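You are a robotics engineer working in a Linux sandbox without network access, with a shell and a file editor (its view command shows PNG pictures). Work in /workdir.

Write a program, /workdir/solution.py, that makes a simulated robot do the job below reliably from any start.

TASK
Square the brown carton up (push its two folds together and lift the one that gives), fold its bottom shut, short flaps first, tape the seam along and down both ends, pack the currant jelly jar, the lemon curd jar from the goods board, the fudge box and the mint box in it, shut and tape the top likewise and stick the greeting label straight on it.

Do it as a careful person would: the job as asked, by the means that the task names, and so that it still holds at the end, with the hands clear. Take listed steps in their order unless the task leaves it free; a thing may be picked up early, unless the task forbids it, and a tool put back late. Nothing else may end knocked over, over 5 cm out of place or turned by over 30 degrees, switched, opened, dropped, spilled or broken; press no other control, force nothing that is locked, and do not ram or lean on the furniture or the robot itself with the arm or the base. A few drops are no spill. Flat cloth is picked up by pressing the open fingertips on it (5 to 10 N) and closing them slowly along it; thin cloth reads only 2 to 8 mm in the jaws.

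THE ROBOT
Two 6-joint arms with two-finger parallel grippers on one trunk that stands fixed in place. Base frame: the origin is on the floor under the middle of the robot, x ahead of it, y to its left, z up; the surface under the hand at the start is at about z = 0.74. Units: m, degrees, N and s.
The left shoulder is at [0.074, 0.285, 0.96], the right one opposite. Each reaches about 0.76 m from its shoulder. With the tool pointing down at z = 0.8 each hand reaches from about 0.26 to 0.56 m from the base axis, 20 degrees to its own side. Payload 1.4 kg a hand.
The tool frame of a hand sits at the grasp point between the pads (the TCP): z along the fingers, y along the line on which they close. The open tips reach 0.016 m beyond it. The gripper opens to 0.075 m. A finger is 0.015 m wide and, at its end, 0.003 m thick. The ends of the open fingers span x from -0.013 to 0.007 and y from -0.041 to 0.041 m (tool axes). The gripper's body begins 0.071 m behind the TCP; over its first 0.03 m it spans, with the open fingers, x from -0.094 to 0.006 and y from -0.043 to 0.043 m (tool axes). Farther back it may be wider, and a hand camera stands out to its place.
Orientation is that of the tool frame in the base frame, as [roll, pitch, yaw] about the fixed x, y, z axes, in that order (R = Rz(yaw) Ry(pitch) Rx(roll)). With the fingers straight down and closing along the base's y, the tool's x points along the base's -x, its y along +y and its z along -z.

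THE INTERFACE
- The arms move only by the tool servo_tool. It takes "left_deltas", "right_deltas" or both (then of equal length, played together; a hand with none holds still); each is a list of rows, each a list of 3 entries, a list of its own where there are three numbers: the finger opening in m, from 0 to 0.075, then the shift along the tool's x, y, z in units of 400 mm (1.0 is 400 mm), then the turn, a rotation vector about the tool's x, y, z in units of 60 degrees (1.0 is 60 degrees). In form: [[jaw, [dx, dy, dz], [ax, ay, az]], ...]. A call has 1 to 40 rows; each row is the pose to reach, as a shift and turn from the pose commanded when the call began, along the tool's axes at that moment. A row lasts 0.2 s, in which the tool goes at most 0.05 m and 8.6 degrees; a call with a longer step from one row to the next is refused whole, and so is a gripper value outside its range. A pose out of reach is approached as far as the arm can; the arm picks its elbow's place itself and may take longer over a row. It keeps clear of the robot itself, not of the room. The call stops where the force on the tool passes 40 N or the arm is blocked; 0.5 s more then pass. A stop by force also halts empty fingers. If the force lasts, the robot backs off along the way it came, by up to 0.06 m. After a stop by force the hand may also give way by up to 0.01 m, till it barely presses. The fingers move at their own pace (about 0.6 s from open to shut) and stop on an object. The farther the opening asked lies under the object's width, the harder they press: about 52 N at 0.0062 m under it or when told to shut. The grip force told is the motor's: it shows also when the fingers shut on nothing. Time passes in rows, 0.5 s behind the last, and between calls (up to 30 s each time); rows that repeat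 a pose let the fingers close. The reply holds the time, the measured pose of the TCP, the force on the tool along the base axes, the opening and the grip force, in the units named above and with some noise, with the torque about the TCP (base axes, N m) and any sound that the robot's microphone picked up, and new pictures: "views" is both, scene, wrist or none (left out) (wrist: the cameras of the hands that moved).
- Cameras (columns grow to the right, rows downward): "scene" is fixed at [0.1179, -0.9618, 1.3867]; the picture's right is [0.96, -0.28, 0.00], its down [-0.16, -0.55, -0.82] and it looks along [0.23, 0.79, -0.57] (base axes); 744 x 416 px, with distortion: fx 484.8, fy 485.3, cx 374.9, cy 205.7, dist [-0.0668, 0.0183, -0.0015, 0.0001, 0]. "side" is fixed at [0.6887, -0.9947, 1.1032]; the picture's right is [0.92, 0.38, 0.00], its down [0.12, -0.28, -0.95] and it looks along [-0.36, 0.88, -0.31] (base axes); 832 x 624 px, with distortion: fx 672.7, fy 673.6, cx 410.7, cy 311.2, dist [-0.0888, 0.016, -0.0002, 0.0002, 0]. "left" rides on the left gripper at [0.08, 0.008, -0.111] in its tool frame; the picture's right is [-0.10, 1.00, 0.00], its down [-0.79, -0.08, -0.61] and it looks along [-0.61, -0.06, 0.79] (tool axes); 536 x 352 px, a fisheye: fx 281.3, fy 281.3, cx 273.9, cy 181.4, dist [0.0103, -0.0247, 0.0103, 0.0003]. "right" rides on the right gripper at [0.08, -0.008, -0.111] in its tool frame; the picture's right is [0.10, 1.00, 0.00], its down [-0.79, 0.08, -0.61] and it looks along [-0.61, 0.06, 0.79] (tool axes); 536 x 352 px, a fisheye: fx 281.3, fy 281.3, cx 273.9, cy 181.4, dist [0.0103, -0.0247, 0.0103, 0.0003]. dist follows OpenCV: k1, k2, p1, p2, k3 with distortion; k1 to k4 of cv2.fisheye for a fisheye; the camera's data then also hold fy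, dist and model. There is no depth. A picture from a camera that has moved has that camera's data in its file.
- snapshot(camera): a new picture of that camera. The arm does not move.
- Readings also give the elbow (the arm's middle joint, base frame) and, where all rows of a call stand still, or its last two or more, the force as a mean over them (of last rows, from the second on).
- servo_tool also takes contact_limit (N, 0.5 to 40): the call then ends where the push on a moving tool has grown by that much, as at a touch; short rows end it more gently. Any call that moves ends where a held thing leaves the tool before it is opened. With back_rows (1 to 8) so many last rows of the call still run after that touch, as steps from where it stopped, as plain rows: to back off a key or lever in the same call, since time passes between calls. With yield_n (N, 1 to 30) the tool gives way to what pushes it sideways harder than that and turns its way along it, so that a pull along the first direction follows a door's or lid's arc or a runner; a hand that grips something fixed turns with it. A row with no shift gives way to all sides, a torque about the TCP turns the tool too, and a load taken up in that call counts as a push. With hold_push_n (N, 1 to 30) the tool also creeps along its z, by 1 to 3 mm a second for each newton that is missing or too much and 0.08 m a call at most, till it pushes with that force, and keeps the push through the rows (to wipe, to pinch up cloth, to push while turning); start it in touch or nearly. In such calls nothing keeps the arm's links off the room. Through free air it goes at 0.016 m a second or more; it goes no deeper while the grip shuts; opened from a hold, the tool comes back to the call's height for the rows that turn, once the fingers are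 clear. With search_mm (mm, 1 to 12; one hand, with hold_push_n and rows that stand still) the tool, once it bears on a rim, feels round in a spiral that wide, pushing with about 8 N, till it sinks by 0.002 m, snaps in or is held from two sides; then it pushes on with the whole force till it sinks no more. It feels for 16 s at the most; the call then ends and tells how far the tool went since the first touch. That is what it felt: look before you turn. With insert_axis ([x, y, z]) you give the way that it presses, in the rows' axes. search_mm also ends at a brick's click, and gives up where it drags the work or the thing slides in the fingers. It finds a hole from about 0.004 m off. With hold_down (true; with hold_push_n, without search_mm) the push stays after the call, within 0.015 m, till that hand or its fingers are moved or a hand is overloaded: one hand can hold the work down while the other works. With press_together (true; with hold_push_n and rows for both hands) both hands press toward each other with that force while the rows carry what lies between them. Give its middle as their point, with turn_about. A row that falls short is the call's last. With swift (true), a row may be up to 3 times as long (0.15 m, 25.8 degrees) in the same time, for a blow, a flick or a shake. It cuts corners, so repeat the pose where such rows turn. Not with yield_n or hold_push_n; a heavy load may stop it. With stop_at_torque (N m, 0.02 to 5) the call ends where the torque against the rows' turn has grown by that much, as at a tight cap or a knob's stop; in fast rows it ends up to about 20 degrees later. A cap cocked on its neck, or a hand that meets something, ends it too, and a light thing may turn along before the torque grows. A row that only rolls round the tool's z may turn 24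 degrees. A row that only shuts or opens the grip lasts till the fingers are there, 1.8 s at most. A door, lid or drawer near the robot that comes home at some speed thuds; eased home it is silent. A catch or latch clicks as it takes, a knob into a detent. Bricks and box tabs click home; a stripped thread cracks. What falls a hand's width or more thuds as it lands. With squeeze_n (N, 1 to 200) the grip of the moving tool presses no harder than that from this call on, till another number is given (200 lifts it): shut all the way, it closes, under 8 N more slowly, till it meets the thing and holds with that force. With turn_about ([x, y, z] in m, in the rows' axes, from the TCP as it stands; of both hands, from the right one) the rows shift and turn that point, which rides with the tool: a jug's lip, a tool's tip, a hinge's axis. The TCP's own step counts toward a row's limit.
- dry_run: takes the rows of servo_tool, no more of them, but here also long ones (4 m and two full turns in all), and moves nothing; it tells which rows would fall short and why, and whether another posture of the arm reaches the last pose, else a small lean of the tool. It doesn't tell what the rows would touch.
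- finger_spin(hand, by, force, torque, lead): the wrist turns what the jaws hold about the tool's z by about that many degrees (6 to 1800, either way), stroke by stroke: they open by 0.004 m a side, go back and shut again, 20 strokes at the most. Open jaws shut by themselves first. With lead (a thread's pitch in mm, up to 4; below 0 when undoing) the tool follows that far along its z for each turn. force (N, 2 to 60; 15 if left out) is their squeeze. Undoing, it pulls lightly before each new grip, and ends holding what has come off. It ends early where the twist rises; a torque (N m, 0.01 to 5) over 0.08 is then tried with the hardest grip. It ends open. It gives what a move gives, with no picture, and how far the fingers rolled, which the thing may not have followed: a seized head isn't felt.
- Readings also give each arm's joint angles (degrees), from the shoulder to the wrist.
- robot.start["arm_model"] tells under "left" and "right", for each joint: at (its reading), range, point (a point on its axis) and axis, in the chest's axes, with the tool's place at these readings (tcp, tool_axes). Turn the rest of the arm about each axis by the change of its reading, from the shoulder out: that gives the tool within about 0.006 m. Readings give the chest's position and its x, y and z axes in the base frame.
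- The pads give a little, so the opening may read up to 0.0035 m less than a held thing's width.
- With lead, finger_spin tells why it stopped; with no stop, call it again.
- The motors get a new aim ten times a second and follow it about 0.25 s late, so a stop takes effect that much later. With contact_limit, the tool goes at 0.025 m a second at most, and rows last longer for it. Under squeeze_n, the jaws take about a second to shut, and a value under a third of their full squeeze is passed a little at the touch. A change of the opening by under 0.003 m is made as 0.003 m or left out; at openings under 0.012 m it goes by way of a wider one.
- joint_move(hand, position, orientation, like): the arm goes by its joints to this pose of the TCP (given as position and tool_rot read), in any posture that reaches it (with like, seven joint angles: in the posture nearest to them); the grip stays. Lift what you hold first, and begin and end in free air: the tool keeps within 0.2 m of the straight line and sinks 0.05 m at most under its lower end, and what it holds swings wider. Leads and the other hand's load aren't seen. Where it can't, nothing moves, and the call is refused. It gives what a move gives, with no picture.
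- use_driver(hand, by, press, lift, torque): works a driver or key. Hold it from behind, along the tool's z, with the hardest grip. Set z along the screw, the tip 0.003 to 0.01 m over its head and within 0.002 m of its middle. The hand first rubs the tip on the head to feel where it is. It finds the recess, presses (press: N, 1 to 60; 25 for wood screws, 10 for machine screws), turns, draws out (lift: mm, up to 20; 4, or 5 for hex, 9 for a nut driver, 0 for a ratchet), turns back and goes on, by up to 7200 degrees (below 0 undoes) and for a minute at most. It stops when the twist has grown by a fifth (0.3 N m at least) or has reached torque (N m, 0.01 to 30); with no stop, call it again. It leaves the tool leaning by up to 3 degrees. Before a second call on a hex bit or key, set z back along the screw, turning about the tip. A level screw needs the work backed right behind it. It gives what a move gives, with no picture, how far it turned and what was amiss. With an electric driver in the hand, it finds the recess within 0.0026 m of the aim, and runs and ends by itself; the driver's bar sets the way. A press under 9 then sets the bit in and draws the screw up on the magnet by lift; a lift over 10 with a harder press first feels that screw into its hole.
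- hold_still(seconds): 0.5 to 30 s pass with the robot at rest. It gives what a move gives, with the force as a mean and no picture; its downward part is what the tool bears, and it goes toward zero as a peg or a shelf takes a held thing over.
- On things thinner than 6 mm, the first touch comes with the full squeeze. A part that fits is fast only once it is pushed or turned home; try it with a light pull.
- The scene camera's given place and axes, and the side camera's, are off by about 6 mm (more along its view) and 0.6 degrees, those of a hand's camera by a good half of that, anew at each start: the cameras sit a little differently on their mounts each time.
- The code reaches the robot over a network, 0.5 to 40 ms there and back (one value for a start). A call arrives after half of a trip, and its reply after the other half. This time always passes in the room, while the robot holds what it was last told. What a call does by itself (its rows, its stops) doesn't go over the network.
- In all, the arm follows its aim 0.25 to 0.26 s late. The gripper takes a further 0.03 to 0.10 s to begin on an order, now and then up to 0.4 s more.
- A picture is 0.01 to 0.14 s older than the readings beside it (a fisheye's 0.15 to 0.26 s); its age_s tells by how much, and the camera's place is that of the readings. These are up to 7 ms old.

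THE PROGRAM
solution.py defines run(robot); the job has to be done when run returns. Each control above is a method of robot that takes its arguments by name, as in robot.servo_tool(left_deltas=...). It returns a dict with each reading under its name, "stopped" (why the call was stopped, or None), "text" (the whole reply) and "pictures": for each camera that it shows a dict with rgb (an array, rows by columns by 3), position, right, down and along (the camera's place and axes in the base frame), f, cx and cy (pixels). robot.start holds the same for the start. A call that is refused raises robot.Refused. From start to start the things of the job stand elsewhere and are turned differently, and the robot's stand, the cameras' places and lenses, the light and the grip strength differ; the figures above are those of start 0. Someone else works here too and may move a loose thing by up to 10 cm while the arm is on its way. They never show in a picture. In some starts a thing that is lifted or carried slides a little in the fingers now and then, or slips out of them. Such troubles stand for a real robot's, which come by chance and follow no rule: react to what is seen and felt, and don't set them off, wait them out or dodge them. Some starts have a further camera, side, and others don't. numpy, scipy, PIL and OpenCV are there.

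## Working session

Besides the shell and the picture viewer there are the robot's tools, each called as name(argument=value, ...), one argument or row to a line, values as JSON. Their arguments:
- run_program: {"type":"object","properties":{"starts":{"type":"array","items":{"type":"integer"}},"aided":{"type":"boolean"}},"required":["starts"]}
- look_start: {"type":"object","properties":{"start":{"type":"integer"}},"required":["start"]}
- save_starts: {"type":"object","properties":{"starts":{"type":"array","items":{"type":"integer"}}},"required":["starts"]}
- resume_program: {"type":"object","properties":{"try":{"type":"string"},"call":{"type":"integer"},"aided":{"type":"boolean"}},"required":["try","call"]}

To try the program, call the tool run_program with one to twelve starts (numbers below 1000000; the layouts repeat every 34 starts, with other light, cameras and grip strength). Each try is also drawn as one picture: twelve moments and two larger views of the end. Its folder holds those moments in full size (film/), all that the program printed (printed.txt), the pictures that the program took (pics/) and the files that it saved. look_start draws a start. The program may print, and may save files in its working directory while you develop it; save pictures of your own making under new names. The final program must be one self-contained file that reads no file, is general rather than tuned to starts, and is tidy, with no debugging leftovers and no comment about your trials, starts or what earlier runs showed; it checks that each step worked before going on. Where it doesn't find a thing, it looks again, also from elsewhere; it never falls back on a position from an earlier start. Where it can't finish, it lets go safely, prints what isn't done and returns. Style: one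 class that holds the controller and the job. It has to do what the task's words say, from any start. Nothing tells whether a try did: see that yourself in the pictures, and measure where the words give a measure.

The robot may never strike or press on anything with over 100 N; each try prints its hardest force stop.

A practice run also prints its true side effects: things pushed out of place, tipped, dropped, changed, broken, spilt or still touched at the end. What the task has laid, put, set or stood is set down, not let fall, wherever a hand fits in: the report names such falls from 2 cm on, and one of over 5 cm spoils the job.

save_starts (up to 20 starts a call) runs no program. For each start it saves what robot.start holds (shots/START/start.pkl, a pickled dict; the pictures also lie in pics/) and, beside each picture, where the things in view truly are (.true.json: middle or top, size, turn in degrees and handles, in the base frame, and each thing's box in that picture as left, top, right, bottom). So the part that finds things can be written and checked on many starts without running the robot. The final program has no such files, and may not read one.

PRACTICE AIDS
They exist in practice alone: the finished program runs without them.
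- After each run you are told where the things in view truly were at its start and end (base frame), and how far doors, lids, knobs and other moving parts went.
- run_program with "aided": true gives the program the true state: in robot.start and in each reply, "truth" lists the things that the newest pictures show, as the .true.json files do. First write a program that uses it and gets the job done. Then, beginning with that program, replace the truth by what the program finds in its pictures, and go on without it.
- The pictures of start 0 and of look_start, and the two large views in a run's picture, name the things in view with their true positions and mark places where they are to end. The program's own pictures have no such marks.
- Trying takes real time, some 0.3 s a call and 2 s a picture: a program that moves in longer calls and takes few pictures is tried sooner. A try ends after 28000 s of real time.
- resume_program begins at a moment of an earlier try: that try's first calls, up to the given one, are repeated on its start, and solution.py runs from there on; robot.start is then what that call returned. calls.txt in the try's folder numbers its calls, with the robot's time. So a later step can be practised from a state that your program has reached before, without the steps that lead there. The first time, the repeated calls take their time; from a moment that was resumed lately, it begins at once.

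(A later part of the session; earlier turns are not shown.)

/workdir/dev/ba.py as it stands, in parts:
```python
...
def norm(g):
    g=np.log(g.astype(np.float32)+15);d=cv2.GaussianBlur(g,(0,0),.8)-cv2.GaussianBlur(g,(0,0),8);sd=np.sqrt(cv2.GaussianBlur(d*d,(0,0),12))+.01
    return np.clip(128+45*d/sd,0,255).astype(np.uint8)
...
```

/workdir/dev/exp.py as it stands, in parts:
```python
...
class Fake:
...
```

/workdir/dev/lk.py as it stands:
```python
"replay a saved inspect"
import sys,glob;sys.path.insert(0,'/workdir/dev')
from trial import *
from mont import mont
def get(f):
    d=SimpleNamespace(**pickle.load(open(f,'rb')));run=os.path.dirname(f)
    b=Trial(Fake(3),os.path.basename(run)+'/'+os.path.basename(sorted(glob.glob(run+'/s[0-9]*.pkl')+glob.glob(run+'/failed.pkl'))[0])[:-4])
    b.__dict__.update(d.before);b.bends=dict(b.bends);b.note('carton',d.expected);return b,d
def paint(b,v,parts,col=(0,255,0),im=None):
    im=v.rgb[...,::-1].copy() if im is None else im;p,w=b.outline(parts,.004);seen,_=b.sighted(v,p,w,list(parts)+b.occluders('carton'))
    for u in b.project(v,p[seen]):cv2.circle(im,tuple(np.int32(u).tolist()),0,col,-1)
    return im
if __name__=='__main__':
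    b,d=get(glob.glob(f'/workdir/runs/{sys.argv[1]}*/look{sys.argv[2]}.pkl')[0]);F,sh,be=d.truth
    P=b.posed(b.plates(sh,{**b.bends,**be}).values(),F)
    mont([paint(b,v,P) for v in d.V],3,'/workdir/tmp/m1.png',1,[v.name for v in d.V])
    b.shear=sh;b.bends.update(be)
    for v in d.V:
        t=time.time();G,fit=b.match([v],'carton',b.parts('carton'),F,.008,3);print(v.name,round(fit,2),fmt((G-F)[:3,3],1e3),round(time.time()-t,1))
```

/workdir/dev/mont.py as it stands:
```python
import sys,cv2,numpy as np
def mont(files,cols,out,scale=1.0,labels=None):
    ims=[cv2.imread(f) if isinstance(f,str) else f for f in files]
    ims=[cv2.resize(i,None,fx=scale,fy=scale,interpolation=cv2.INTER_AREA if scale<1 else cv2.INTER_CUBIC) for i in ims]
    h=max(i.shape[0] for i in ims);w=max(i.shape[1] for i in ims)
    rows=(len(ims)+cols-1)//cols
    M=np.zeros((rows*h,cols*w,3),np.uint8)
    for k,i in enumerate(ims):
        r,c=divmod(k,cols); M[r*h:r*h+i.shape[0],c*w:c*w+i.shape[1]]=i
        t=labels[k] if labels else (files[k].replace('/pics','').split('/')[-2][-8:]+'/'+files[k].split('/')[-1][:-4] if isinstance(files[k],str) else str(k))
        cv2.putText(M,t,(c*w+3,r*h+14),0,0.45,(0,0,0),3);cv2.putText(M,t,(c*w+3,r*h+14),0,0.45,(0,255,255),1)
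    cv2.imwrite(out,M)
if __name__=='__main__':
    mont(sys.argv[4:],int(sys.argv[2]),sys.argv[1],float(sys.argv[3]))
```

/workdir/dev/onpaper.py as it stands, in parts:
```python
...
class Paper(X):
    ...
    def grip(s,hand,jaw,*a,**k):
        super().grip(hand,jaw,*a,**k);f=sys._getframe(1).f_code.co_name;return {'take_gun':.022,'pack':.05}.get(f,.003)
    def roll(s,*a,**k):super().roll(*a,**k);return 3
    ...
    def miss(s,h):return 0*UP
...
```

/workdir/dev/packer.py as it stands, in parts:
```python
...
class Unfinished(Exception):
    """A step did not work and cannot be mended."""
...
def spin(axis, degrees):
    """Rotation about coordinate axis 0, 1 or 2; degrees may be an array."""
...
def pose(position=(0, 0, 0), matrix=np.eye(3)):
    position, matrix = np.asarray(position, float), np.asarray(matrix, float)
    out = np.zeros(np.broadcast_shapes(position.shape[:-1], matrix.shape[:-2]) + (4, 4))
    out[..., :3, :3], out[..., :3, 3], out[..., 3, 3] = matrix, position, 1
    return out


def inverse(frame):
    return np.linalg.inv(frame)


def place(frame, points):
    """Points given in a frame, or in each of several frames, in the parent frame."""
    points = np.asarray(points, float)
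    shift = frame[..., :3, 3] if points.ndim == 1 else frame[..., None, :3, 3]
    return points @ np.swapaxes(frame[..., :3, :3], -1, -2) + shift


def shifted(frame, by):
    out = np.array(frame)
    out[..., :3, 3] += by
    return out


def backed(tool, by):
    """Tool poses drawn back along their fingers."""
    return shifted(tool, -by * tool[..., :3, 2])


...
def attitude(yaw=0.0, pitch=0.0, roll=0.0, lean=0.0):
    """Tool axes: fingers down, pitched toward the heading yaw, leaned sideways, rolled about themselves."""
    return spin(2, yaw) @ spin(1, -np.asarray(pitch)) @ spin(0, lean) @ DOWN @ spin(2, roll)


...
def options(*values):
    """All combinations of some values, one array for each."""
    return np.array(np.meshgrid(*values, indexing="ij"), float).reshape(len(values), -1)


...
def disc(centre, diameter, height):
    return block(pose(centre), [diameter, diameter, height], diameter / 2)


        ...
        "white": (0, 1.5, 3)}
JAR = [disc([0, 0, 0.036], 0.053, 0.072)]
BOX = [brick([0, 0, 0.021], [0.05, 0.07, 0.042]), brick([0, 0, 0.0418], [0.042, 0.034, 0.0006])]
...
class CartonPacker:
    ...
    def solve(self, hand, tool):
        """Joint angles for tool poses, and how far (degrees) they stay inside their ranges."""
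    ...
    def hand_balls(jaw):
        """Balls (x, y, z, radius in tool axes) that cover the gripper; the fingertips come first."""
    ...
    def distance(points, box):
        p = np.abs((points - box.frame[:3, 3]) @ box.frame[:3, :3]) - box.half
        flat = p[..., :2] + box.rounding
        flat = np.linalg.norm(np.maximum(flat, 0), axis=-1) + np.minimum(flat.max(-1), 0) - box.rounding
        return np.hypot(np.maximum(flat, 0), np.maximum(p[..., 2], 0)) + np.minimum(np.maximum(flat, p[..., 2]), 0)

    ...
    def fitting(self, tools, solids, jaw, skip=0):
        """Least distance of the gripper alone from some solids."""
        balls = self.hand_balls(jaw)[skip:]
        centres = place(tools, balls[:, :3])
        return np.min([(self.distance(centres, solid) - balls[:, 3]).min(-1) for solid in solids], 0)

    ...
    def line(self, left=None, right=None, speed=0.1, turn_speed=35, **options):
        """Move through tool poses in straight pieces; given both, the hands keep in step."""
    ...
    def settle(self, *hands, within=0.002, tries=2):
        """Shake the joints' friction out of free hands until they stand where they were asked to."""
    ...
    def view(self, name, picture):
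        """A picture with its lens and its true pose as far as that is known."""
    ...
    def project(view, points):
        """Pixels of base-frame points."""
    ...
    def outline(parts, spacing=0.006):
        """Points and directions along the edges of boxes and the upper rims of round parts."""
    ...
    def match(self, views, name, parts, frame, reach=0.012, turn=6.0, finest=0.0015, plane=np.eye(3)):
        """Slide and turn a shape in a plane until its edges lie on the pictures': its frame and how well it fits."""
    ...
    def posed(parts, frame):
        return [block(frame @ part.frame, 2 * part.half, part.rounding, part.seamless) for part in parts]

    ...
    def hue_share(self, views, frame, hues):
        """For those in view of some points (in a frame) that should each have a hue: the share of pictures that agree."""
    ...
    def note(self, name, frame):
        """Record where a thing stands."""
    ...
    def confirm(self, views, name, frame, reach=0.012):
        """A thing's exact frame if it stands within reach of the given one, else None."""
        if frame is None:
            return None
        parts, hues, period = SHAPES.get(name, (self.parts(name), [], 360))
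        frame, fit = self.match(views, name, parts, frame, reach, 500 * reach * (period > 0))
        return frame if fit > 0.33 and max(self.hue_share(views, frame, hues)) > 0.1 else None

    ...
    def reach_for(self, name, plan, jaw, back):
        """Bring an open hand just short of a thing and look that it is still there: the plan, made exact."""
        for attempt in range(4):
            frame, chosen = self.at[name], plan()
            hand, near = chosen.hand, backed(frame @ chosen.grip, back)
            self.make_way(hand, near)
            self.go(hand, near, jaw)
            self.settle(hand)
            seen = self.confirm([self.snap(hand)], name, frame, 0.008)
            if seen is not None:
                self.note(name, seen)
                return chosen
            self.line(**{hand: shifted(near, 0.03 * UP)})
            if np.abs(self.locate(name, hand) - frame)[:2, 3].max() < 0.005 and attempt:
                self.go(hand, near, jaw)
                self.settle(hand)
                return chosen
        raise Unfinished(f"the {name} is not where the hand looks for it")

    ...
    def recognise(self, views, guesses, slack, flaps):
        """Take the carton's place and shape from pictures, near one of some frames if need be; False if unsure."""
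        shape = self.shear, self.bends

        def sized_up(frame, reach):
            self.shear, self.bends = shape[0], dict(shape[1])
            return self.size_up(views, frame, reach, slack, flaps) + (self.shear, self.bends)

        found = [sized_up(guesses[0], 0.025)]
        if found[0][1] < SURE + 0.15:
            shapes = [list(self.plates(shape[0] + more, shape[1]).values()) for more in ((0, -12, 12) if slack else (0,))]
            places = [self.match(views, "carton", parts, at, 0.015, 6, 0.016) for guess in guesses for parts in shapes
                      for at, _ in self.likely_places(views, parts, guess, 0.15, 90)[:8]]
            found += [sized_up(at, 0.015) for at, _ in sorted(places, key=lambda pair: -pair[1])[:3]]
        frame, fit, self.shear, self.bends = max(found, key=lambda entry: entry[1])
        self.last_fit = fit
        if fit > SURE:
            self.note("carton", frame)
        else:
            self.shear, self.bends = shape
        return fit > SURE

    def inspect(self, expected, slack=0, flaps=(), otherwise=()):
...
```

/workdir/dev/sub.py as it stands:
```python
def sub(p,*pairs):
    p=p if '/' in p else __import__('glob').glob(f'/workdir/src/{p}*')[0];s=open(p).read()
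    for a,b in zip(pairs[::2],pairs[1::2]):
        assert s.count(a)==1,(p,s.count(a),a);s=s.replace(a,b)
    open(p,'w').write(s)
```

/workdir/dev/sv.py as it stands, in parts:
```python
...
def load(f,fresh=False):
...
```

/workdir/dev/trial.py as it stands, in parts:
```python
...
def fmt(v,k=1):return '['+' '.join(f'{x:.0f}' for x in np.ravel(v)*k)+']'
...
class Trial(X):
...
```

View /workdir/tmp/m1.png

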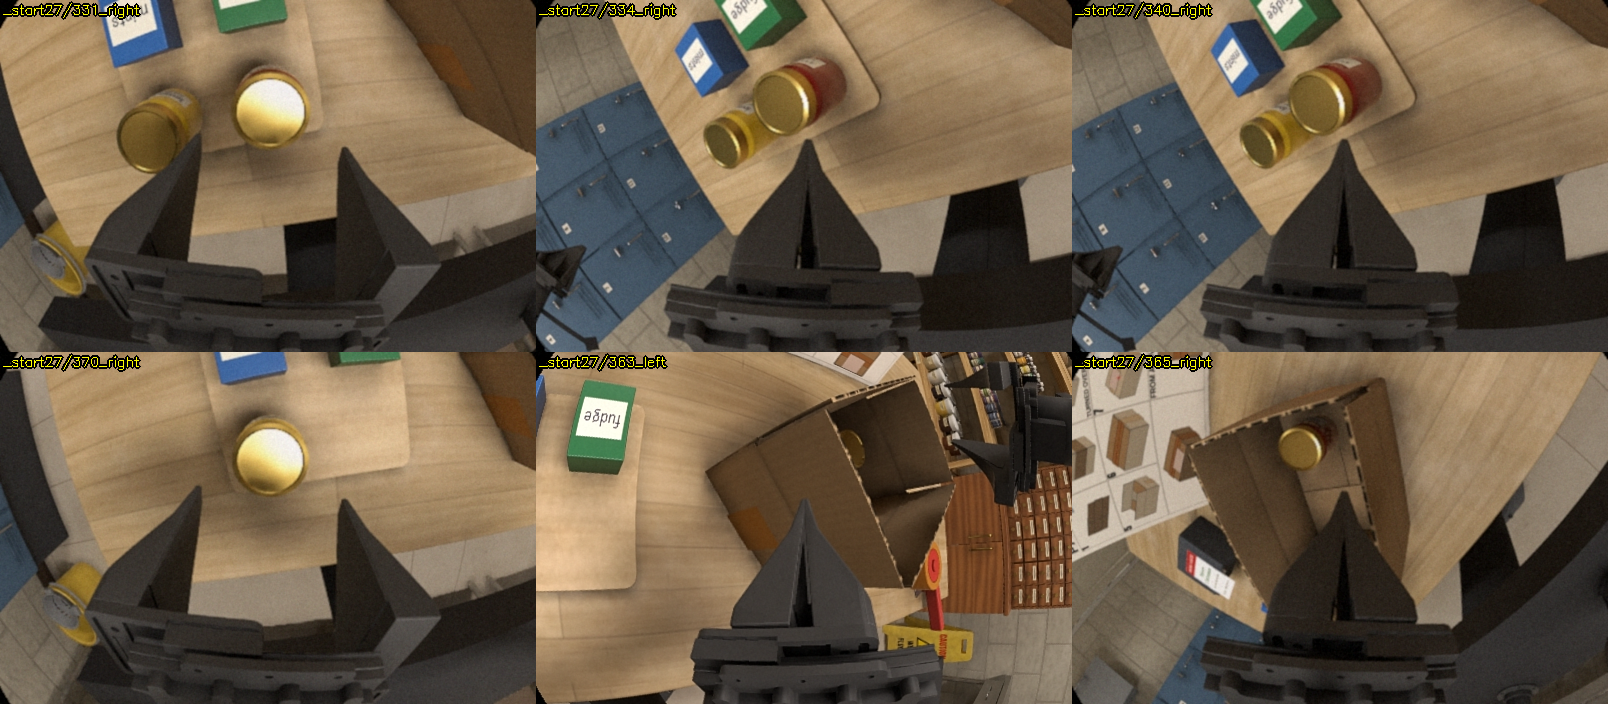

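```bash
cd /workdir; cat > dev/pv.py <<'EOF'
"calibrated views from a run's saved pictures"
import sys,glob,json;sys.path.insert(0,'/workdir/dev')
from lk import *
def bot(run,ck):
    return Trial(Fake(3),os.path.basename(glob.glob(f'/workdir/runs/{run}*')[0])+'/'+ck)
def pview(b,run,n,jaw=.075):
    d=glob.glob(f'/workdir/runs/{run}*')[0];f=glob.glob(f'{d}/pics/{n:03d}_*.png')[0];h=f[:-4].split('_')[-1];j=json.load(open(f[:-3]+'json'))
    st=pickle.load(open(f"/workdir/shots/{d.split('start')[-1]}/start.pkl",'rb'));p0=st['pictures'][h]
    G=lambda p:pose(p['position'],Rotation.from_matrix(np.array([p['right'],p['down'],p['along']]).T).as_matrix())
    m0=inverse(pose(st[h+'_position'],Rotation.from_euler('xyz',st[h+'_tool_rot'],degrees=True).as_matrix()))@G(p0)
    T=G(j)@inverse(m0);b.reply=dict(b.reply);b.reply[h+'_position']=T[:3,3];b.reply[h+'_tool_rot']=Rotation.from_matrix(T[:3,:3]).as_euler('xyz',degrees=True);b.reply[h+'_width']=jaw
    return b.view(h,{**p0,**{k:j[k] for k in('position','right','down','along')},'rgb':cv2.imread(f)[...,::-1].copy()})
EOF
cat runs/077_start27/pics/331_right.json; cat > dev/t45.py <<'EOF'
from pv import *
b=bot('077','s5');ims=[]
for n,name,jaw in [(331,GOODS[0],.075),(337,GOODS[0],.075),(342,GOODS[0],.075),(347,GOODS[0],.075),(370,GOODS[1],.075),(334,GOODS[0],0),(340,GOODS[0],0),(345,GOODS[0],0),(350,GOODS[0],0)]:
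    v=pview(b,'077',n,jaw);F,fit=b.match([v],name,JAR,b.at[name],.008,0)
    false=[b.match([v],name,JAR,shifted(b.at[name],[x,y,0]),.008,0)[1] for x in np.arange(-.06,.07,.02) for y in np.arange(-.06,.07,.02) if np.hypot(x,y)>.025]
    print(n,fmt((F-b.at[name])[:2,3],1e3),round(fit,2),np.sort(false)[-4:].round(2),b.hue_share([v],F,SHAPES[name][1]))
    im=v.rgb[...,::-1].copy()
    for u in b.project(v,b.outline(b.posed(JAR,F),.004)[0]):cv2.circle(im,tuple(np.int32(u).tolist()),0,(0,255,0),-1)
    ims.append(im[30:190,170:370])
mont(ims,5,'/workdir/tmp/m1.png',1.6)
EOF
cd dev; OMP_NUM_THREADS=1 python3 t45.py
```

```text
{"position": [0.4091, 0.0448, 0.9966], "right": [-0.1989, -0.9769, -0.0772], "down": [-0.8523, 0.1336, 0.5056], "along": [-0.4837, 0.1663, -0.8593], "f": 281.3, "cx": 273.9, "cy": 181.4, "fy": 281.3, "dist": [0.0103, -0.0247, 0.0103, 0.0003], "model": "fisheye", "age_s": 0.237}331 [5 0] 0.59 [0.21 0.22 0.23 0.27] [np.float64(0.0)]
337 [5 -0] 0.59 [0.23 0.25 0.26 0.27] [np.float64(0.0)]
342 [5 -1] 0.57 [0.23 0.25 0.28 0.28] [np.float64(0.0)]
347 [4 0] 0.61 [0.23 0.24 0.28 0.3 ] [np.float64(0.0)]
370 [7 3] 0.76 [0.2  0.2  0.21 0.21] [np.float64(0.0)]
334 [4 -10] 0.49 [0.39 0.43 0.49 0.49] [np.float64(0.75)]
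340 [2 -4] 0.57 [0.38 0.43 0.46 0.46] [np.float64(0.5)]
345 [3 -3] 0.58 [0.38 0.44 0.48 0.48] [np.float64(0.5)]
350 [4 -10] 0.55 [0.39 0.42 0.47 0.47] [np.float64(0.75)]
```

View /workdir/tmp/m1.png

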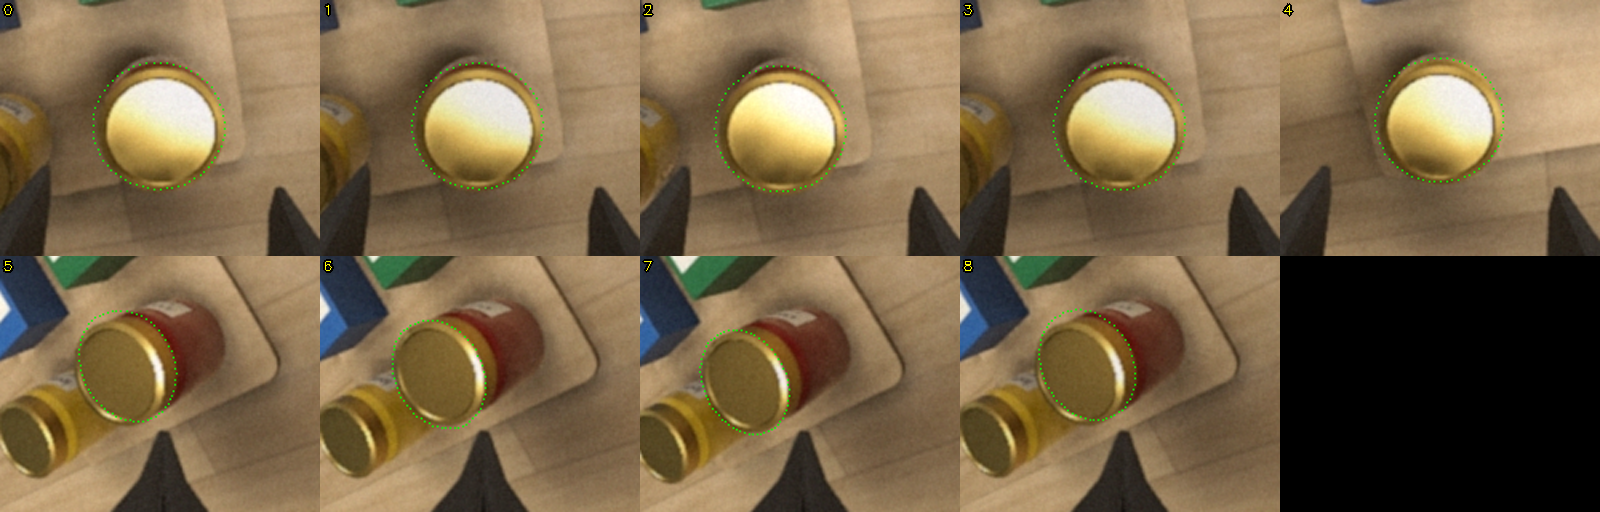

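```bash
cd /workdir; cat > dev/t46.py <<'EOF'
from pv import *
b=bot('077','s5');V=[(pview(b,'077',n,jaw),name) for n,name,jaw in [(331,GOODS[0],.075),(347,GOODS[0],.075),(370,GOODS[1],.075),(334,GOODS[0],0),(340,GOODS[0],0),(345,GOODS[0],0),(350,GOODS[0],0)]]
def D(d,top,h=.004):return disc([0,0,top-h/2],d,h)
for tag,J in [(f'{d}',[D(d,.072)]) for d in (.042,.044,.046,.048,.05,.052)]+[(f'{a},{c},{z}',[D(a,.072),D(c,z,.01)]) for a in (.043,.045) for c in (.049,.051) for z in (.07,.068)]+[(f'body{z}',[D(.044,.072),D(.05,.069,.01),D(.053,z,z)]) for z in (.048,.054,.058)]:
    o=''
    for v,name in V:
        F,fit=b.match([v],name,J,b.at[name],.008,0);o+=f' {fit:.2f}{fmt((F-b.at[name])[:2,3],1e3):8}'
    print(f'{tag:18}',o)
EOF
cd dev; OMP_NUM_THREADS=1 python3 t46.py; python3 lk.py 077 322; cat sv.py
```

```text
0.042               0.66[4 1]    0.73[3 -0]   0.78[6 3]    0.48[5 -4]   0.53[4 -5]   0.50[4 -4]   0.47[3 -3]  
0.044               1.27[4 0]    1.16[3 0]    1.22[5 3]    0.53[4 -3]   0.54[4 -4]   0.57[1 -2]   0.55[4 -3]  
0.046               0.76[2 1]    0.82[1 1]    0.89[3 3]    0.81[3 -2]   0.79[3 -3]   0.84[3 -2]   0.81[3 -2]  
0.048               0.82[2 1]    0.84[1 0]    0.86[3 2]    0.67[2 -5]   0.71[2 -6]   0.70[2 -6]   0.66[2 -5]  
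0.05                0.53[5 -0]   0.57[3 0]    0.54[9 3]    1.02[3 -4]   1.03[3 -5]   0.99[3 -4]   1.01[3 -4]  
0.052               0.75[4 0]    0.73[3 0]    0.76[7 3]    0.85[3 -4]   0.80[3 -5]   0.85[3 -4]   0.80[3 -4]  
0.043,0.049,0.07    0.60[4 0]    0.67[3 0]    0.50[2 3]    0.52[4 -4]   0.52[2 -4]   0.54[2 -3]   0.52[2 -3]  
0.043,0.049,0.068   0.55[0 1]    0.58[-1 0]   0.60[2 3]    0.58[4 -3]   0.58[4 -5]   0.51[1 -1]   0.52[1 -1]  
0.043,0.051,0.07    0.90[4 0]    0.96[3 0]    0.84[5 3]    0.70[4 -3]   0.70[4 -4]   0.69[4 -3]   0.68[4 -3]  
0.043,0.051,0.068   0.82[4 0]    0.87[3 0]    0.71[5 3]    0.62[3 -1]   0.64[3 -2]   0.64[3 -1]   0.62[3 -1]  
0.045,0.049,0.07    0.62[1 1]    0.63[0 1]    0.65[3 4]    0.60[2 -2]   0.59[2 -3]   0.62[2 -2]   0.60[2 -2]  
0.045,0.049,0.068   0.67[1 1]    0.69[-0 1]   0.72[2 4]    0.62[3 -2]   0.64[2 -3]   0.65[3 -2]   0.60[2 -2]  
0.045,0.051,0.07    0.69[3 0]    0.70[2 0]    0.71[5 3]    0.83[3 -2]   0.82[3 -3]   0.84[3 -2]   0.80[3 -2]  
0.045,0.051,0.068   0.63[3 0]    0.63[2 0]    0.65[4 3]    0.80[3 -1]   0.79[3 -2]   0.79[3 -1]   0.78[3 -1]  
body0.048           0.64[4 0]    0.61[3 0]    0.60[5 3]    0.59[3 -2]   0.58[3 -3]   0.58[2 -2]   0.57[3 -1]  
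body0.054           0.66[4 0]    0.63[3 0]    0.62[5 3]    0.50[4 -3]   0.52[3 -3]   0.49[4 -3]   0.50[2 -2]  
body0.058           0.68[4 0]    0.65[3 0]    0.61[5 3]    0.61[2 -2]   0.61[2 -3]   0.65[2 -2]   0.62[2 -2]  
left 0.53 [-6 2 0] 0.2
right 0.47 [-6 0 0] 0.1
"calibrated surveys, cached"
import sys,glob,time;sys.path.insert(0,'/workdir/dev')
from exp import *
RUNS=sorted(glob.glob('/workdir/runs/06[78]_start*/survey.pkl'))
def load(f,fresh=False):
    n=int(f.split('start')[1].split('/')[0]);c=f'/workdir/tmp/sv{n}.pkl'
    b=X(Fake(3),f.split('runs/')[1][:-4]);b.n=n
    if os.path.exists(c) and not fresh:b.__dict__.update(pickle.load(open(c,'rb')))
    else:
        t=time.time();b.points=b.calibrate(b.V);print(n,'cal',round(time.time()-t,1),len(b.points),b.shared)
        pickle.dump({k:v for k,v in b.__dict__.items() if k!='robot'},open(c,'wb'))
    for v in b.V:v.fields={}
    return b
if __name__=='__main__':
    for f in RUNS[int(sys.argv[1])::2]:load(f,True)
```

View /workdir/tmp/m1.png

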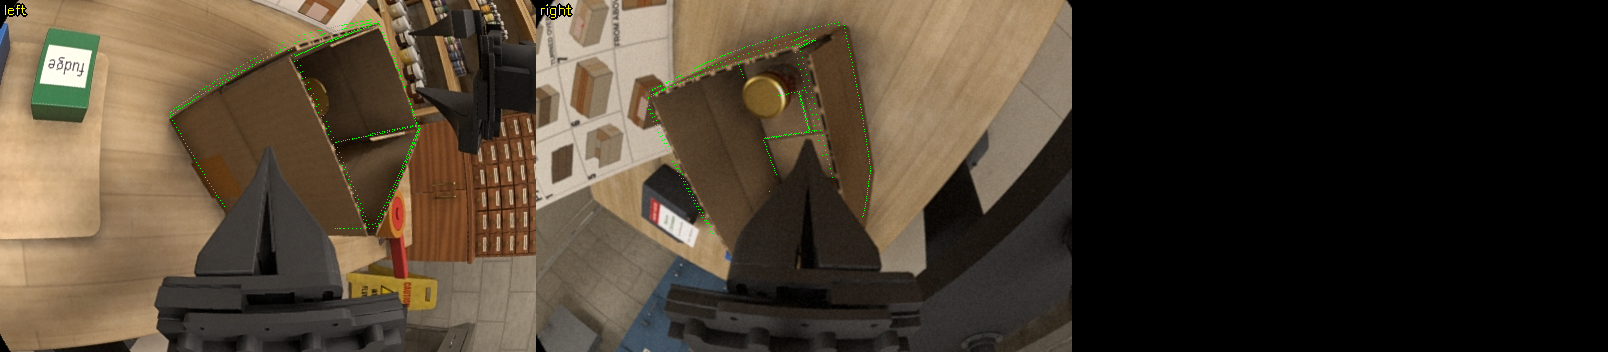

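```bash
cd /workdir
python3 - <<'EOF'
import sys;sys.path.insert(0,'/workdir/dev')
from sub import sub
sub('00_','JAR = [disc([0, 0, 0.036], 0.053, 0.072)]','JAR = [disc([0, 0, 0.035], 0.0515, 0.0705), disc([0, 0, 0.071], 0.044, 0.002)]')
sub('55_','''        return frame if fit > 0.33 and max(self.hue_share(views, frame, hues)) > 0.1 else None''',
'''        return frame if fit > (0.33 if max(self.hue_share(views, frame, hues)) > 0.1 else 0.6) else None''',
'''            self.line(**{hand: shifted(near, 0.03 * UP)})
''','')
sub('60_','''        self.last_fit = fit
        if fit > SURE:
            self.note("carton", frame)
        else:
            self.shear, self.bends = shape
        return fit > SURE''','''        self.last_fit = fit
        sure = fit > SURE - 0.08 * (np.abs(frame - guesses[0]) < [0.09, 0.09, 0.09, 0.015]).all()
        if sure:
            self.note("carton", frame)
        else:
            self.shear, self.bends = shape
        return sure''')
EOF
cat > dev/t47.py <<'EOF'
from pv import *
b=bot('077','s5');b.packed=()
C=b.at['carton'];floor=TABLE+2*CARD-C[2,3]
for n in GOODS[:2]:b.note(n,C@pose([*SLOTS[n],floor]));b.packed+=(n,)
H=float(sys.argv[1]);hand=sys.argv[2]
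near=[box for key, box in b.obstacles.items() if key.startswith(("carton",) + b.packed)]
walls=[box for key, box in b.obstacles.items() if key.startswith(b.packed + tuple(f"carton {s}" for s in HINGE))]
rim=b.outline(BOX,.012)[0]
lean,pitch,half=options([-21,-14,-7,0,7,14,21],np.arange(-20,51,7),[0,180])
for yaw in (0,90):
  print('yaw',yaw,'x from -.02 step .01')
  for y in (-.042,-.032,-.02,0,.02,.032,.042):
    o=''
    for x in np.arange(-.02,.071,.01):
        spots=C@pose(np.c_[0*lean+x,0*lean+y,floor+.026*np.abs(np.sin(np.radians(lean)))],spin(2,yaw+90+half)@spin(1,lean))
        gap=np.min([b.distance(place(spots,rim),w).min(-1) for w in walls],0)
        T=spots@pose(H*UP,spin(2,90)@attitude(0,pitch));T=np.stack([shifted(T,z*UP) for z in(0,.03,.06,.1,.17)],1)
        ok=(gap>.003)&(b.solve(hand,T)[1].min(1)>2)
        if not ok.any():o+='      .     ';continue
        f=b.fitting(T[ok],near,.058).min(1)-.0001*np.abs(lean[ok]);k=f.argmax();o+=f' {f[k]*1e3:3.0f}({lean[ok][k]:3.0f}{pitch[ok][k]:3.0f})'
    print(f'{y:6.3f}',o)
EOF
cd dev; (OMP_NUM_THREADS=1 python3 t47.py .036 right > ../tmp/a.txt &  OMP_NUM_THREADS=1 python3 t47.py .046 right > ../tmp/b.txt; wait); cat ../tmp/a.txt; echo; cat ../tmp/b.txt
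```

```text
yaw 0 x from -.02 step .01
-0.042       .           .       -5( 14  1)  -4(-14  1)  -3(-14  8)  -4(-14 15)  -3( 14  8)  -4(-14 29)  -3( 14  8)      .     
-0.032       .           .       -4(  7  1)  -4( -7  1)  -3(-14  8)  -4(-14 15)  -2( 14  8)  -3(-14 29)  -2( 14  8)      .     
-0.020       .           .       -3(  0  1)  -3(  0 -6)  -2( -7  8)  -3(  0 15)  -2(  7  8)  -3( -7 29)  -2(  7  8)      .     
 0.000       .           .       -4(  0  1)  -1(  7 -6)  -2(  0  8)  -3(  0 15)  -1(  0  8)  -2(  0 29)  -1(  0  8)      .     
 0.020       .           .       -3(  0  1)  -3(  0 36)  -3(  7  8)  -4(  0 15)  -2( -7  8)  -3(  0 22)  -2( -7  8)      .     
 0.032       .           .       -4(  7  1)  -5(  7  1)  -4(  7  8)  -4(  7 15)  -4( -7  8)  -4( -7 22)  -4( -7  8)      .     
 0.042       .           .       -6(-14 43)  -4(-14 36)  -4(-14 29)  -6(-14 22)  -2(-14  8)  -4(-14 22)  -2(-14  8)      .     
yaw 90 x from -.02 step .01
-0.042       .           .           .           .           .           .           .           .           .           .     
-0.032       .       -6(  0 36)  -6(  0 36)  -6(  0 36)  -6(  0 36)  -6(  0 36)  -6(  0 36)  -6(  0 36)  -7(  7 36)  -8( 14 36)
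-0.020       .       -3(  0 36)  -3(  0 36)  -3(  0 36)  -3(  0 36)  -3(  0 36)  -3(  0 36)  -3(  0 36)  -4(  7 36)  -5( 14 36)
 0.000   -6(-21 15)  -4(  0 15)  -4(  0 15)  -4(  0 15)  -4(  0 15)  -4(  0 15)  -4(  0 15)  -4(  0 15)  -5(  7 15)  -6( 14 15)
 0.020       .       -4( -7 22)  -3(  0 22)  -3(  0 22)  -3(  0 22)  -3(  0 22)  -3(  0 22)  -4(  7 22)  -4(  7 22)  -5( 14 22)
 0.032       .       -4( -7  8)  -3(  0  8)  -3(  0  8)  -3(  0  8)  -3(  0  8)  -3(  0  8)  -4(  7  8)  -4(  7  8)  -4( 14  8)
 0.042       .           .           .           .           .           .           .           .           .           .     

yaw 0 x from -.02 step .01
-0.042       .           .       -5( 14  1)  -2( 14 -6)  -3(-14  8)  -4(-14 15)  -3( 14  8)  -3(-14 29)  -2(-14 36)      .     
-0.032       .           .       -4(  7  1)  -2( 14 -6)  -3( -7  8)  -3( -7 15)  -2( 14  8)  -3( -7 29)  -2(-14 36)      .     
-0.020       .           .       -3(  0  1)   1(  7 -6)  -2( -7  8)  -2(  7-13)  -2(  7  8)  -3( -7 29)  -1( -7 36)      .     
 0.000       .           .       -4(  0  1)   2(  0 -6)   2(  0-13)   2(  0-13)  -1(  0  8)  -2(  0 29)   1(  7-20)      .     
 0.020       .           .       -3(  0  1)  -3(  0 36)  -3(  7  8)  -3(  0-13)  -2( -7  8)  -3(  0 22)  -2( -7  8)      .     
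 0.032       .           .       -4(  7  1)  -4( -7 36)  -3(  7  8)  -5( -7 22)  -3( -7  8)  -3( -7 22)  -3( -7  8)      .     
 0.042       .           .       -6(-14 43)  -4(-14 36)  -4(-14 29)  -6(-14 22)  -5(-14 29)  -4(-14 22)  -8(-14 29)      .     
yaw 90 x from -.02 step .01
-0.042       .           .           .           .           .           .           .           .           .           .     
-0.032       .       -6(  0 36)  -6(  0 36)  -6(  0 36)  -6(  0 36)  -6(  0 36)  -6(  0 36)  -6(  0 36)  -7(  7 36)  -8( 14 36)
-0.020       .       -3(  0 36)  -3(  0 36)  -3(  0 36)  -3(  0 36)  -3(  0 36)  -3(  0 36)  -3(  0 36)  -4(  7 36)  -5( 14 36)
 0.000   -6(-21 15)  -4(  0 15)  -4(  0 15)  -4(  0 15)  -4(  0 15)  -4(  0 15)  -4(  0 15)  -4(  0 15)  -5(  7 15)  -6( 14 15)
 0.020       .       -3(  0 22)  -3(  0 22)  -3(  0 22)  -3(  0 22)  -3(  0 22)  -3(  0 22)  -4(  7 22)  -4(  7 22)  -5( 14 22)
 0.032       .       -3(  0  8)  -3(  0  8)  -3(  0  8)  -3(  0  8)  -3(  0  8)  -3(  0  8)  -4(  7  8)  -4(  7  8)  -4( 14  8)
 0.042       .           .           .           .           .           .           .           .           .           .     
```

```bash
cd /workdir; cat > dev/t48.py <<'EOF'
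from pv import *
b=bot('077','s5');b.packed=()
C=b.at['carton'];floor=TABLE+2*CARD-C[2,3]
for n in GOODS[:2]:b.note(n,C@pose([*SLOTS[n],floor]));b.packed+=(n,)
hand='right'
near={key:box for key, box in b.obstacles.items() if key.startswith(("carton",) + b.packed)}
B=b.hand_balls(.058)
for H,yaw,x,y,lean,pitch in [(.044,0,.01,-.032,14,-6),(.044,0,.04,-.032,14,8),(.044,0,.04,.032,-7,8),(.044,0,.06,.032,-7,8),(.044,90,.02,.032,0,8),(.044,90,.06,-.032,0,36),(.044,90,.0,-.032,0,36),(.044,0,.06,-.032,-14,36),(.044,0,.0,.032,-14,36)]:
  for half in (0,180):
    s=C@pose([x,y,floor+.026*abs(np.sin(np.radians(lean)))],spin(2,yaw+90+half)@spin(1,lean))
    T=s@pose(H*UP,spin(2,90)@attitude(0,pitch));m=b.solve(hand,T)[1]
    if m<0:continue
    o=''
    for z in (0,.015,.03,.045,.06,.08,.1,.12):
        P=place(shifted(T,z*UP),B[:,:3]);d={k:b.distance(P,w)-B[:,3] for k,w in near.items()};k=min(d,key=lambda k:d[k].min());i=d[k].argmin()
        o+=f" {d[k][i]*1e3:3.0f}{k[7:].replace('top ','t')[:3]}{fmt(B[i,:3],100):11}"
    print(yaw,x,y,lean,pitch,half,round(m),o)
EOF
cd dev; OMP_NUM_THREADS=1 python3 t48.py
```

```text
0 0.01 -0.032 14 -6 0 55   -2urd[-5 -4 -4]    5tle[-8 0 -10]    5tle[-8 0 -10]    8tle[-8 0 -10]    9tba[-8 5 -6]    14tba[-8 5 -6]    18tba[0 3 1]      18tba[0 3 1]    
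0 0.01 -0.032 14 -6 180 21  -29tba[-4 0 -13]  -22tba[-4 0 -10]  -22tba[-4 0 -10]  -15tba[-4 0 -10]   -6tba[-3 -3 -2]   -6tba[-3 -3 -2]   -6tba[-3 -3 -2]   -4tba[0 -3 -1]  
0 0.04 -0.032 14 8 0 45   -1tri[6 0 -12]     0tri[6 0 -12]    11tba[-0 5 -6]    11tba[-0 5 -6]    11tba[-0 5 -6]    18tba[-0 4 -4]    18tba[0 3 1]      18tba[0 3 1]    
0 0.04 -0.032 14 8 180 19  -24tba[-4 0 -13]  -24tba[-4 0 -10]  -21tba[-4 0 -10]   -8tri[-8 0 -7]    -5tba[0 -3 -2]    -5tba[0 -3 -2]    -5tba[0 -3 -2]    -4tba[-2 -3 -1] 
0 0.04 0.032 -7 8 0 44   -2tfr[-0 -5 -6]   -2tfr[-0 -5 -6]   -2tfr[-0 -5 -6]   -2tfr[-0 -5 -6]   -2tfr[-0 -5 -6]    6tfr[-0 -4 -4]   13tfr[0 -3 -2]    14tfr[0 -3 1]   
0 0.04 0.032 -7 8 180 16  -13tfr[-1 3 -7]   -13tfr[-1 3 -7]   -13tfr[-1 3 -7]   -13tfr[-1 3 -7]   -13tfr[-1 3 -7]    -7tfr[-0 4 -4]    -3tfr[-3 3 -2]     2tfr[-2 3 -1]  
0 0.06 0.032 -7 8 0 42   -2tfr[-0 -5 -6]   -2tfr[-0 -5 -6]   -2tfr[-0 -5 -6]   -2tfr[-0 -5 -6]   -2tfr[-0 -5 -6]    6tfr[-0 -4 -4]   13tfr[0 -3 -2]    14tfr[0 -3 1]   
0 0.06 0.032 -7 8 180 19  -17tri[-4 0 -10]  -17tri[-4 0 -10]  -14tri[-6 -3 -7]  -13tfr[-1 3 -7]   -13tfr[-1 3 -7]    -7tfr[-0 4 -4]    -3tfr[-3 3 -2]     2tfr[-2 3 -1]  
90 0.02 0.032 0 8 0 59   -3tfr[2 0 -12]    -2tfr[2 0 -12]    10tfr[4 0 -12]    22tba[-8 5 -6]    22tba[-8 5 -6]    28tba[-8 5 -6]    33tfr[-0 -4 -4]   36tfr[0 -3 -2]  
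90 0.06 -0.032 0 36 0 47  -12tri[-4 5 -6]   -12tri[-4 5 -6]   -12tri[-4 5 -6]   -12tri[-4 5 -6]   -11tri[-2 5 -6]    -6tri[-0 5 -6]     3tri[-0 4 -4]    11tri[0 3 -1]   
90 0.0 -0.032 0 36 0 52   -6tfr[4 0 -12]    -6tfr[4 0 -12]    -6tfr[4 0 -12]    -6tfr[4 0 -12]    -2tfr[4 0 -12]     8tfr[6 0 -12]    15tfr[9 0 -12]    28tfr[9 0 -12]  
0 0.06 -0.032 -14 36 0 25  -28tba[-4 0 -13]  -25tba[-4 0 -10]  -20tba[-4 0 -10]   -6tba[0 3 -2]     -6tba[0 3 -2]     -6tba[0 3 -2]     -6tba[0 3 -2]     -3tba[0 3 -1]   
0 0.06 -0.032 -14 36 180 2   -1tri[-8 5 -6]    -1tri[-8 5 -6]    -1tri[-8 5 -6]     2tri[-8 5 -6]     4tle[9 0 -12]     4tle[9 0 -12]    14tle[9 0 -12]    19tba[0 -3 1]   
0 0.0 0.032 -14 36 0 40   -8tri[4 0 -12]    -8tri[4 0 -12]    -8tri[4 0 -12]    -8tri[4 0 -12]     3tri[6 0 -12]    13tri[9 0 -12]    19tfr[0 -3 1]     19tfr[0 -3 1]   
```

```bash
cd /workdir; python3 - <<'EOF'
import sys;sys.path.insert(0,'/workdir/dev')
from sub import sub
sub('00_','(0.0, -0.032), (0.04, 0.036)','(0.035, -0.037), (0.035, 0.034)')
sub('80_','pitches = np.arange(-20, 51, 10)','pitches = np.arange(-20, 51, 7)','(0.056 if jar else 0.036)','(0.056 if jar else 0.042)',
'[-0.006, 0, 0.006, 0.012][jar:], [-0.006, 0, 0.006]','[0, 0.006, 0.012] if jar else [-0.02, -0.01, 0, 0.01, 0.02], [-0.005, 0, 0.005]',
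'0.05 * np.hypot(x, y)','0.05 * np.hypot(x * jar, y)',
'''            self.line(**{hand: tool}, speed=0.06)
            self.settle(hand, within=0.003, tries=1)
            if abs(self.grip(hand, 0, squeeze_n=25) - width + 0.001) > 0.005:
                self.leave(hand, OPEN, backed(tool, 0.07))
                continue
''','''            if not self.grasp(hand, tool, width, 25, 0.07):
                continue
''',
'''            self.line(**{hand: shifted(tool, 0.012 * UP)}, speed=0.05)
            self.load[hand] = None
            self.line(**{hand: shifted(tool, -0.001 * UP)}, speed=0.02, hold=2, push={hand: -2 * UP})
            self.grip(hand, width + 0.008, push={hand: 0 * UP}, squeeze_n=200)
''','''            self.line(**{hand: shifted(tool, 0.012 * UP)}, speed=0.05)
            self.line(**{hand: shifted(tool, -0.003 * UP)}, speed=0.02, hold=1)
            if self.miss(hand)[2] > 0.015:
                self.line(**{hand: shifted(tool, plan.rise * UP)}, speed=0.06)
                raise Unfinished(f"the {name} does not go down into the carton")
            self.load[hand] = None
            self.grip(hand, 0, 2)
            self.grip(hand, width + 0.008)
''')
sub('76_','''            self.line(right=tool, speed=0.06)
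            self.settle("right")
            if 0.018 < self.grip("right", 0, squeeze_n=200) < 0.026:
''','''            if self.grasp("right", tool, 0.022, 200, 0.06):
''','''                return
            self.leave("right", 0.05, backed(tool, 0.06))
''','''                return
''')
sub('72_','''    def leave(self''','''    def grasp(self, hand, tool, width, squeeze, back):
        """Move an open hand on to a pose and shut it; where it does not hold that width, draw back and say False."""
        jaw = self.jaw[hand]
        if self.line(**{hand: tool}, speed=0.06):
            self.settle(hand, within=0.003, tries=1)
            if np.linalg.norm(self.miss(hand)) < 0.009 and abs(self.grip(hand, 0, squeeze_n=squeeze) - width) < 0.005:
                return True
        self.leave(hand, jaw, backed(tool, back))
        return False

    def leave(self''')
EOF
sed -i "s/return {'take_gun':.022,'pack':.05}.get(f,.003)/return sys._getframe(1).f_locals['width'] if f=='grasp' else .003/" dev/onpaper.py
cd dev; (OMP_NUM_THREADS=1 python3 onpaper.py 27 > ../tmp/a.txt 2>&1 & sleep 2; OMP_NUM_THREADS=1 python3 onpaper.py 18 > ../tmp/b.txt 2>&1; wait); cat ../tmp/a.txt ../tmp/b.txt
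```

```text
27 | squa8 | carrR10 | creaR8 creaR7 hold8 long12 long12 | gunR12 gunR12 shut11 stea12 | pinc4 pinc10 pinc10 | packR8 | packR1 | packR1 | packL8 packR1 | creaR12 creaR0 hold8 long2 long12 | gunR12 shut11 stea6 | labeL6 | gunR12 | | 922s/97s
18 | drag drag squa6 | carrR10 | creaR8 creaR7 hold8 long12 long12 | gunR12 gunR11 shut11 stea12 | pinc10 pinc10 pinc10 | packR8 | packR2 | packL8 packR2 | packL8 packR0 | creaR12 creaR0 hold8 long-7 long12 | gunR11 shut11 stea12 | labeL6 | gunR12 | | 976s/87s
```

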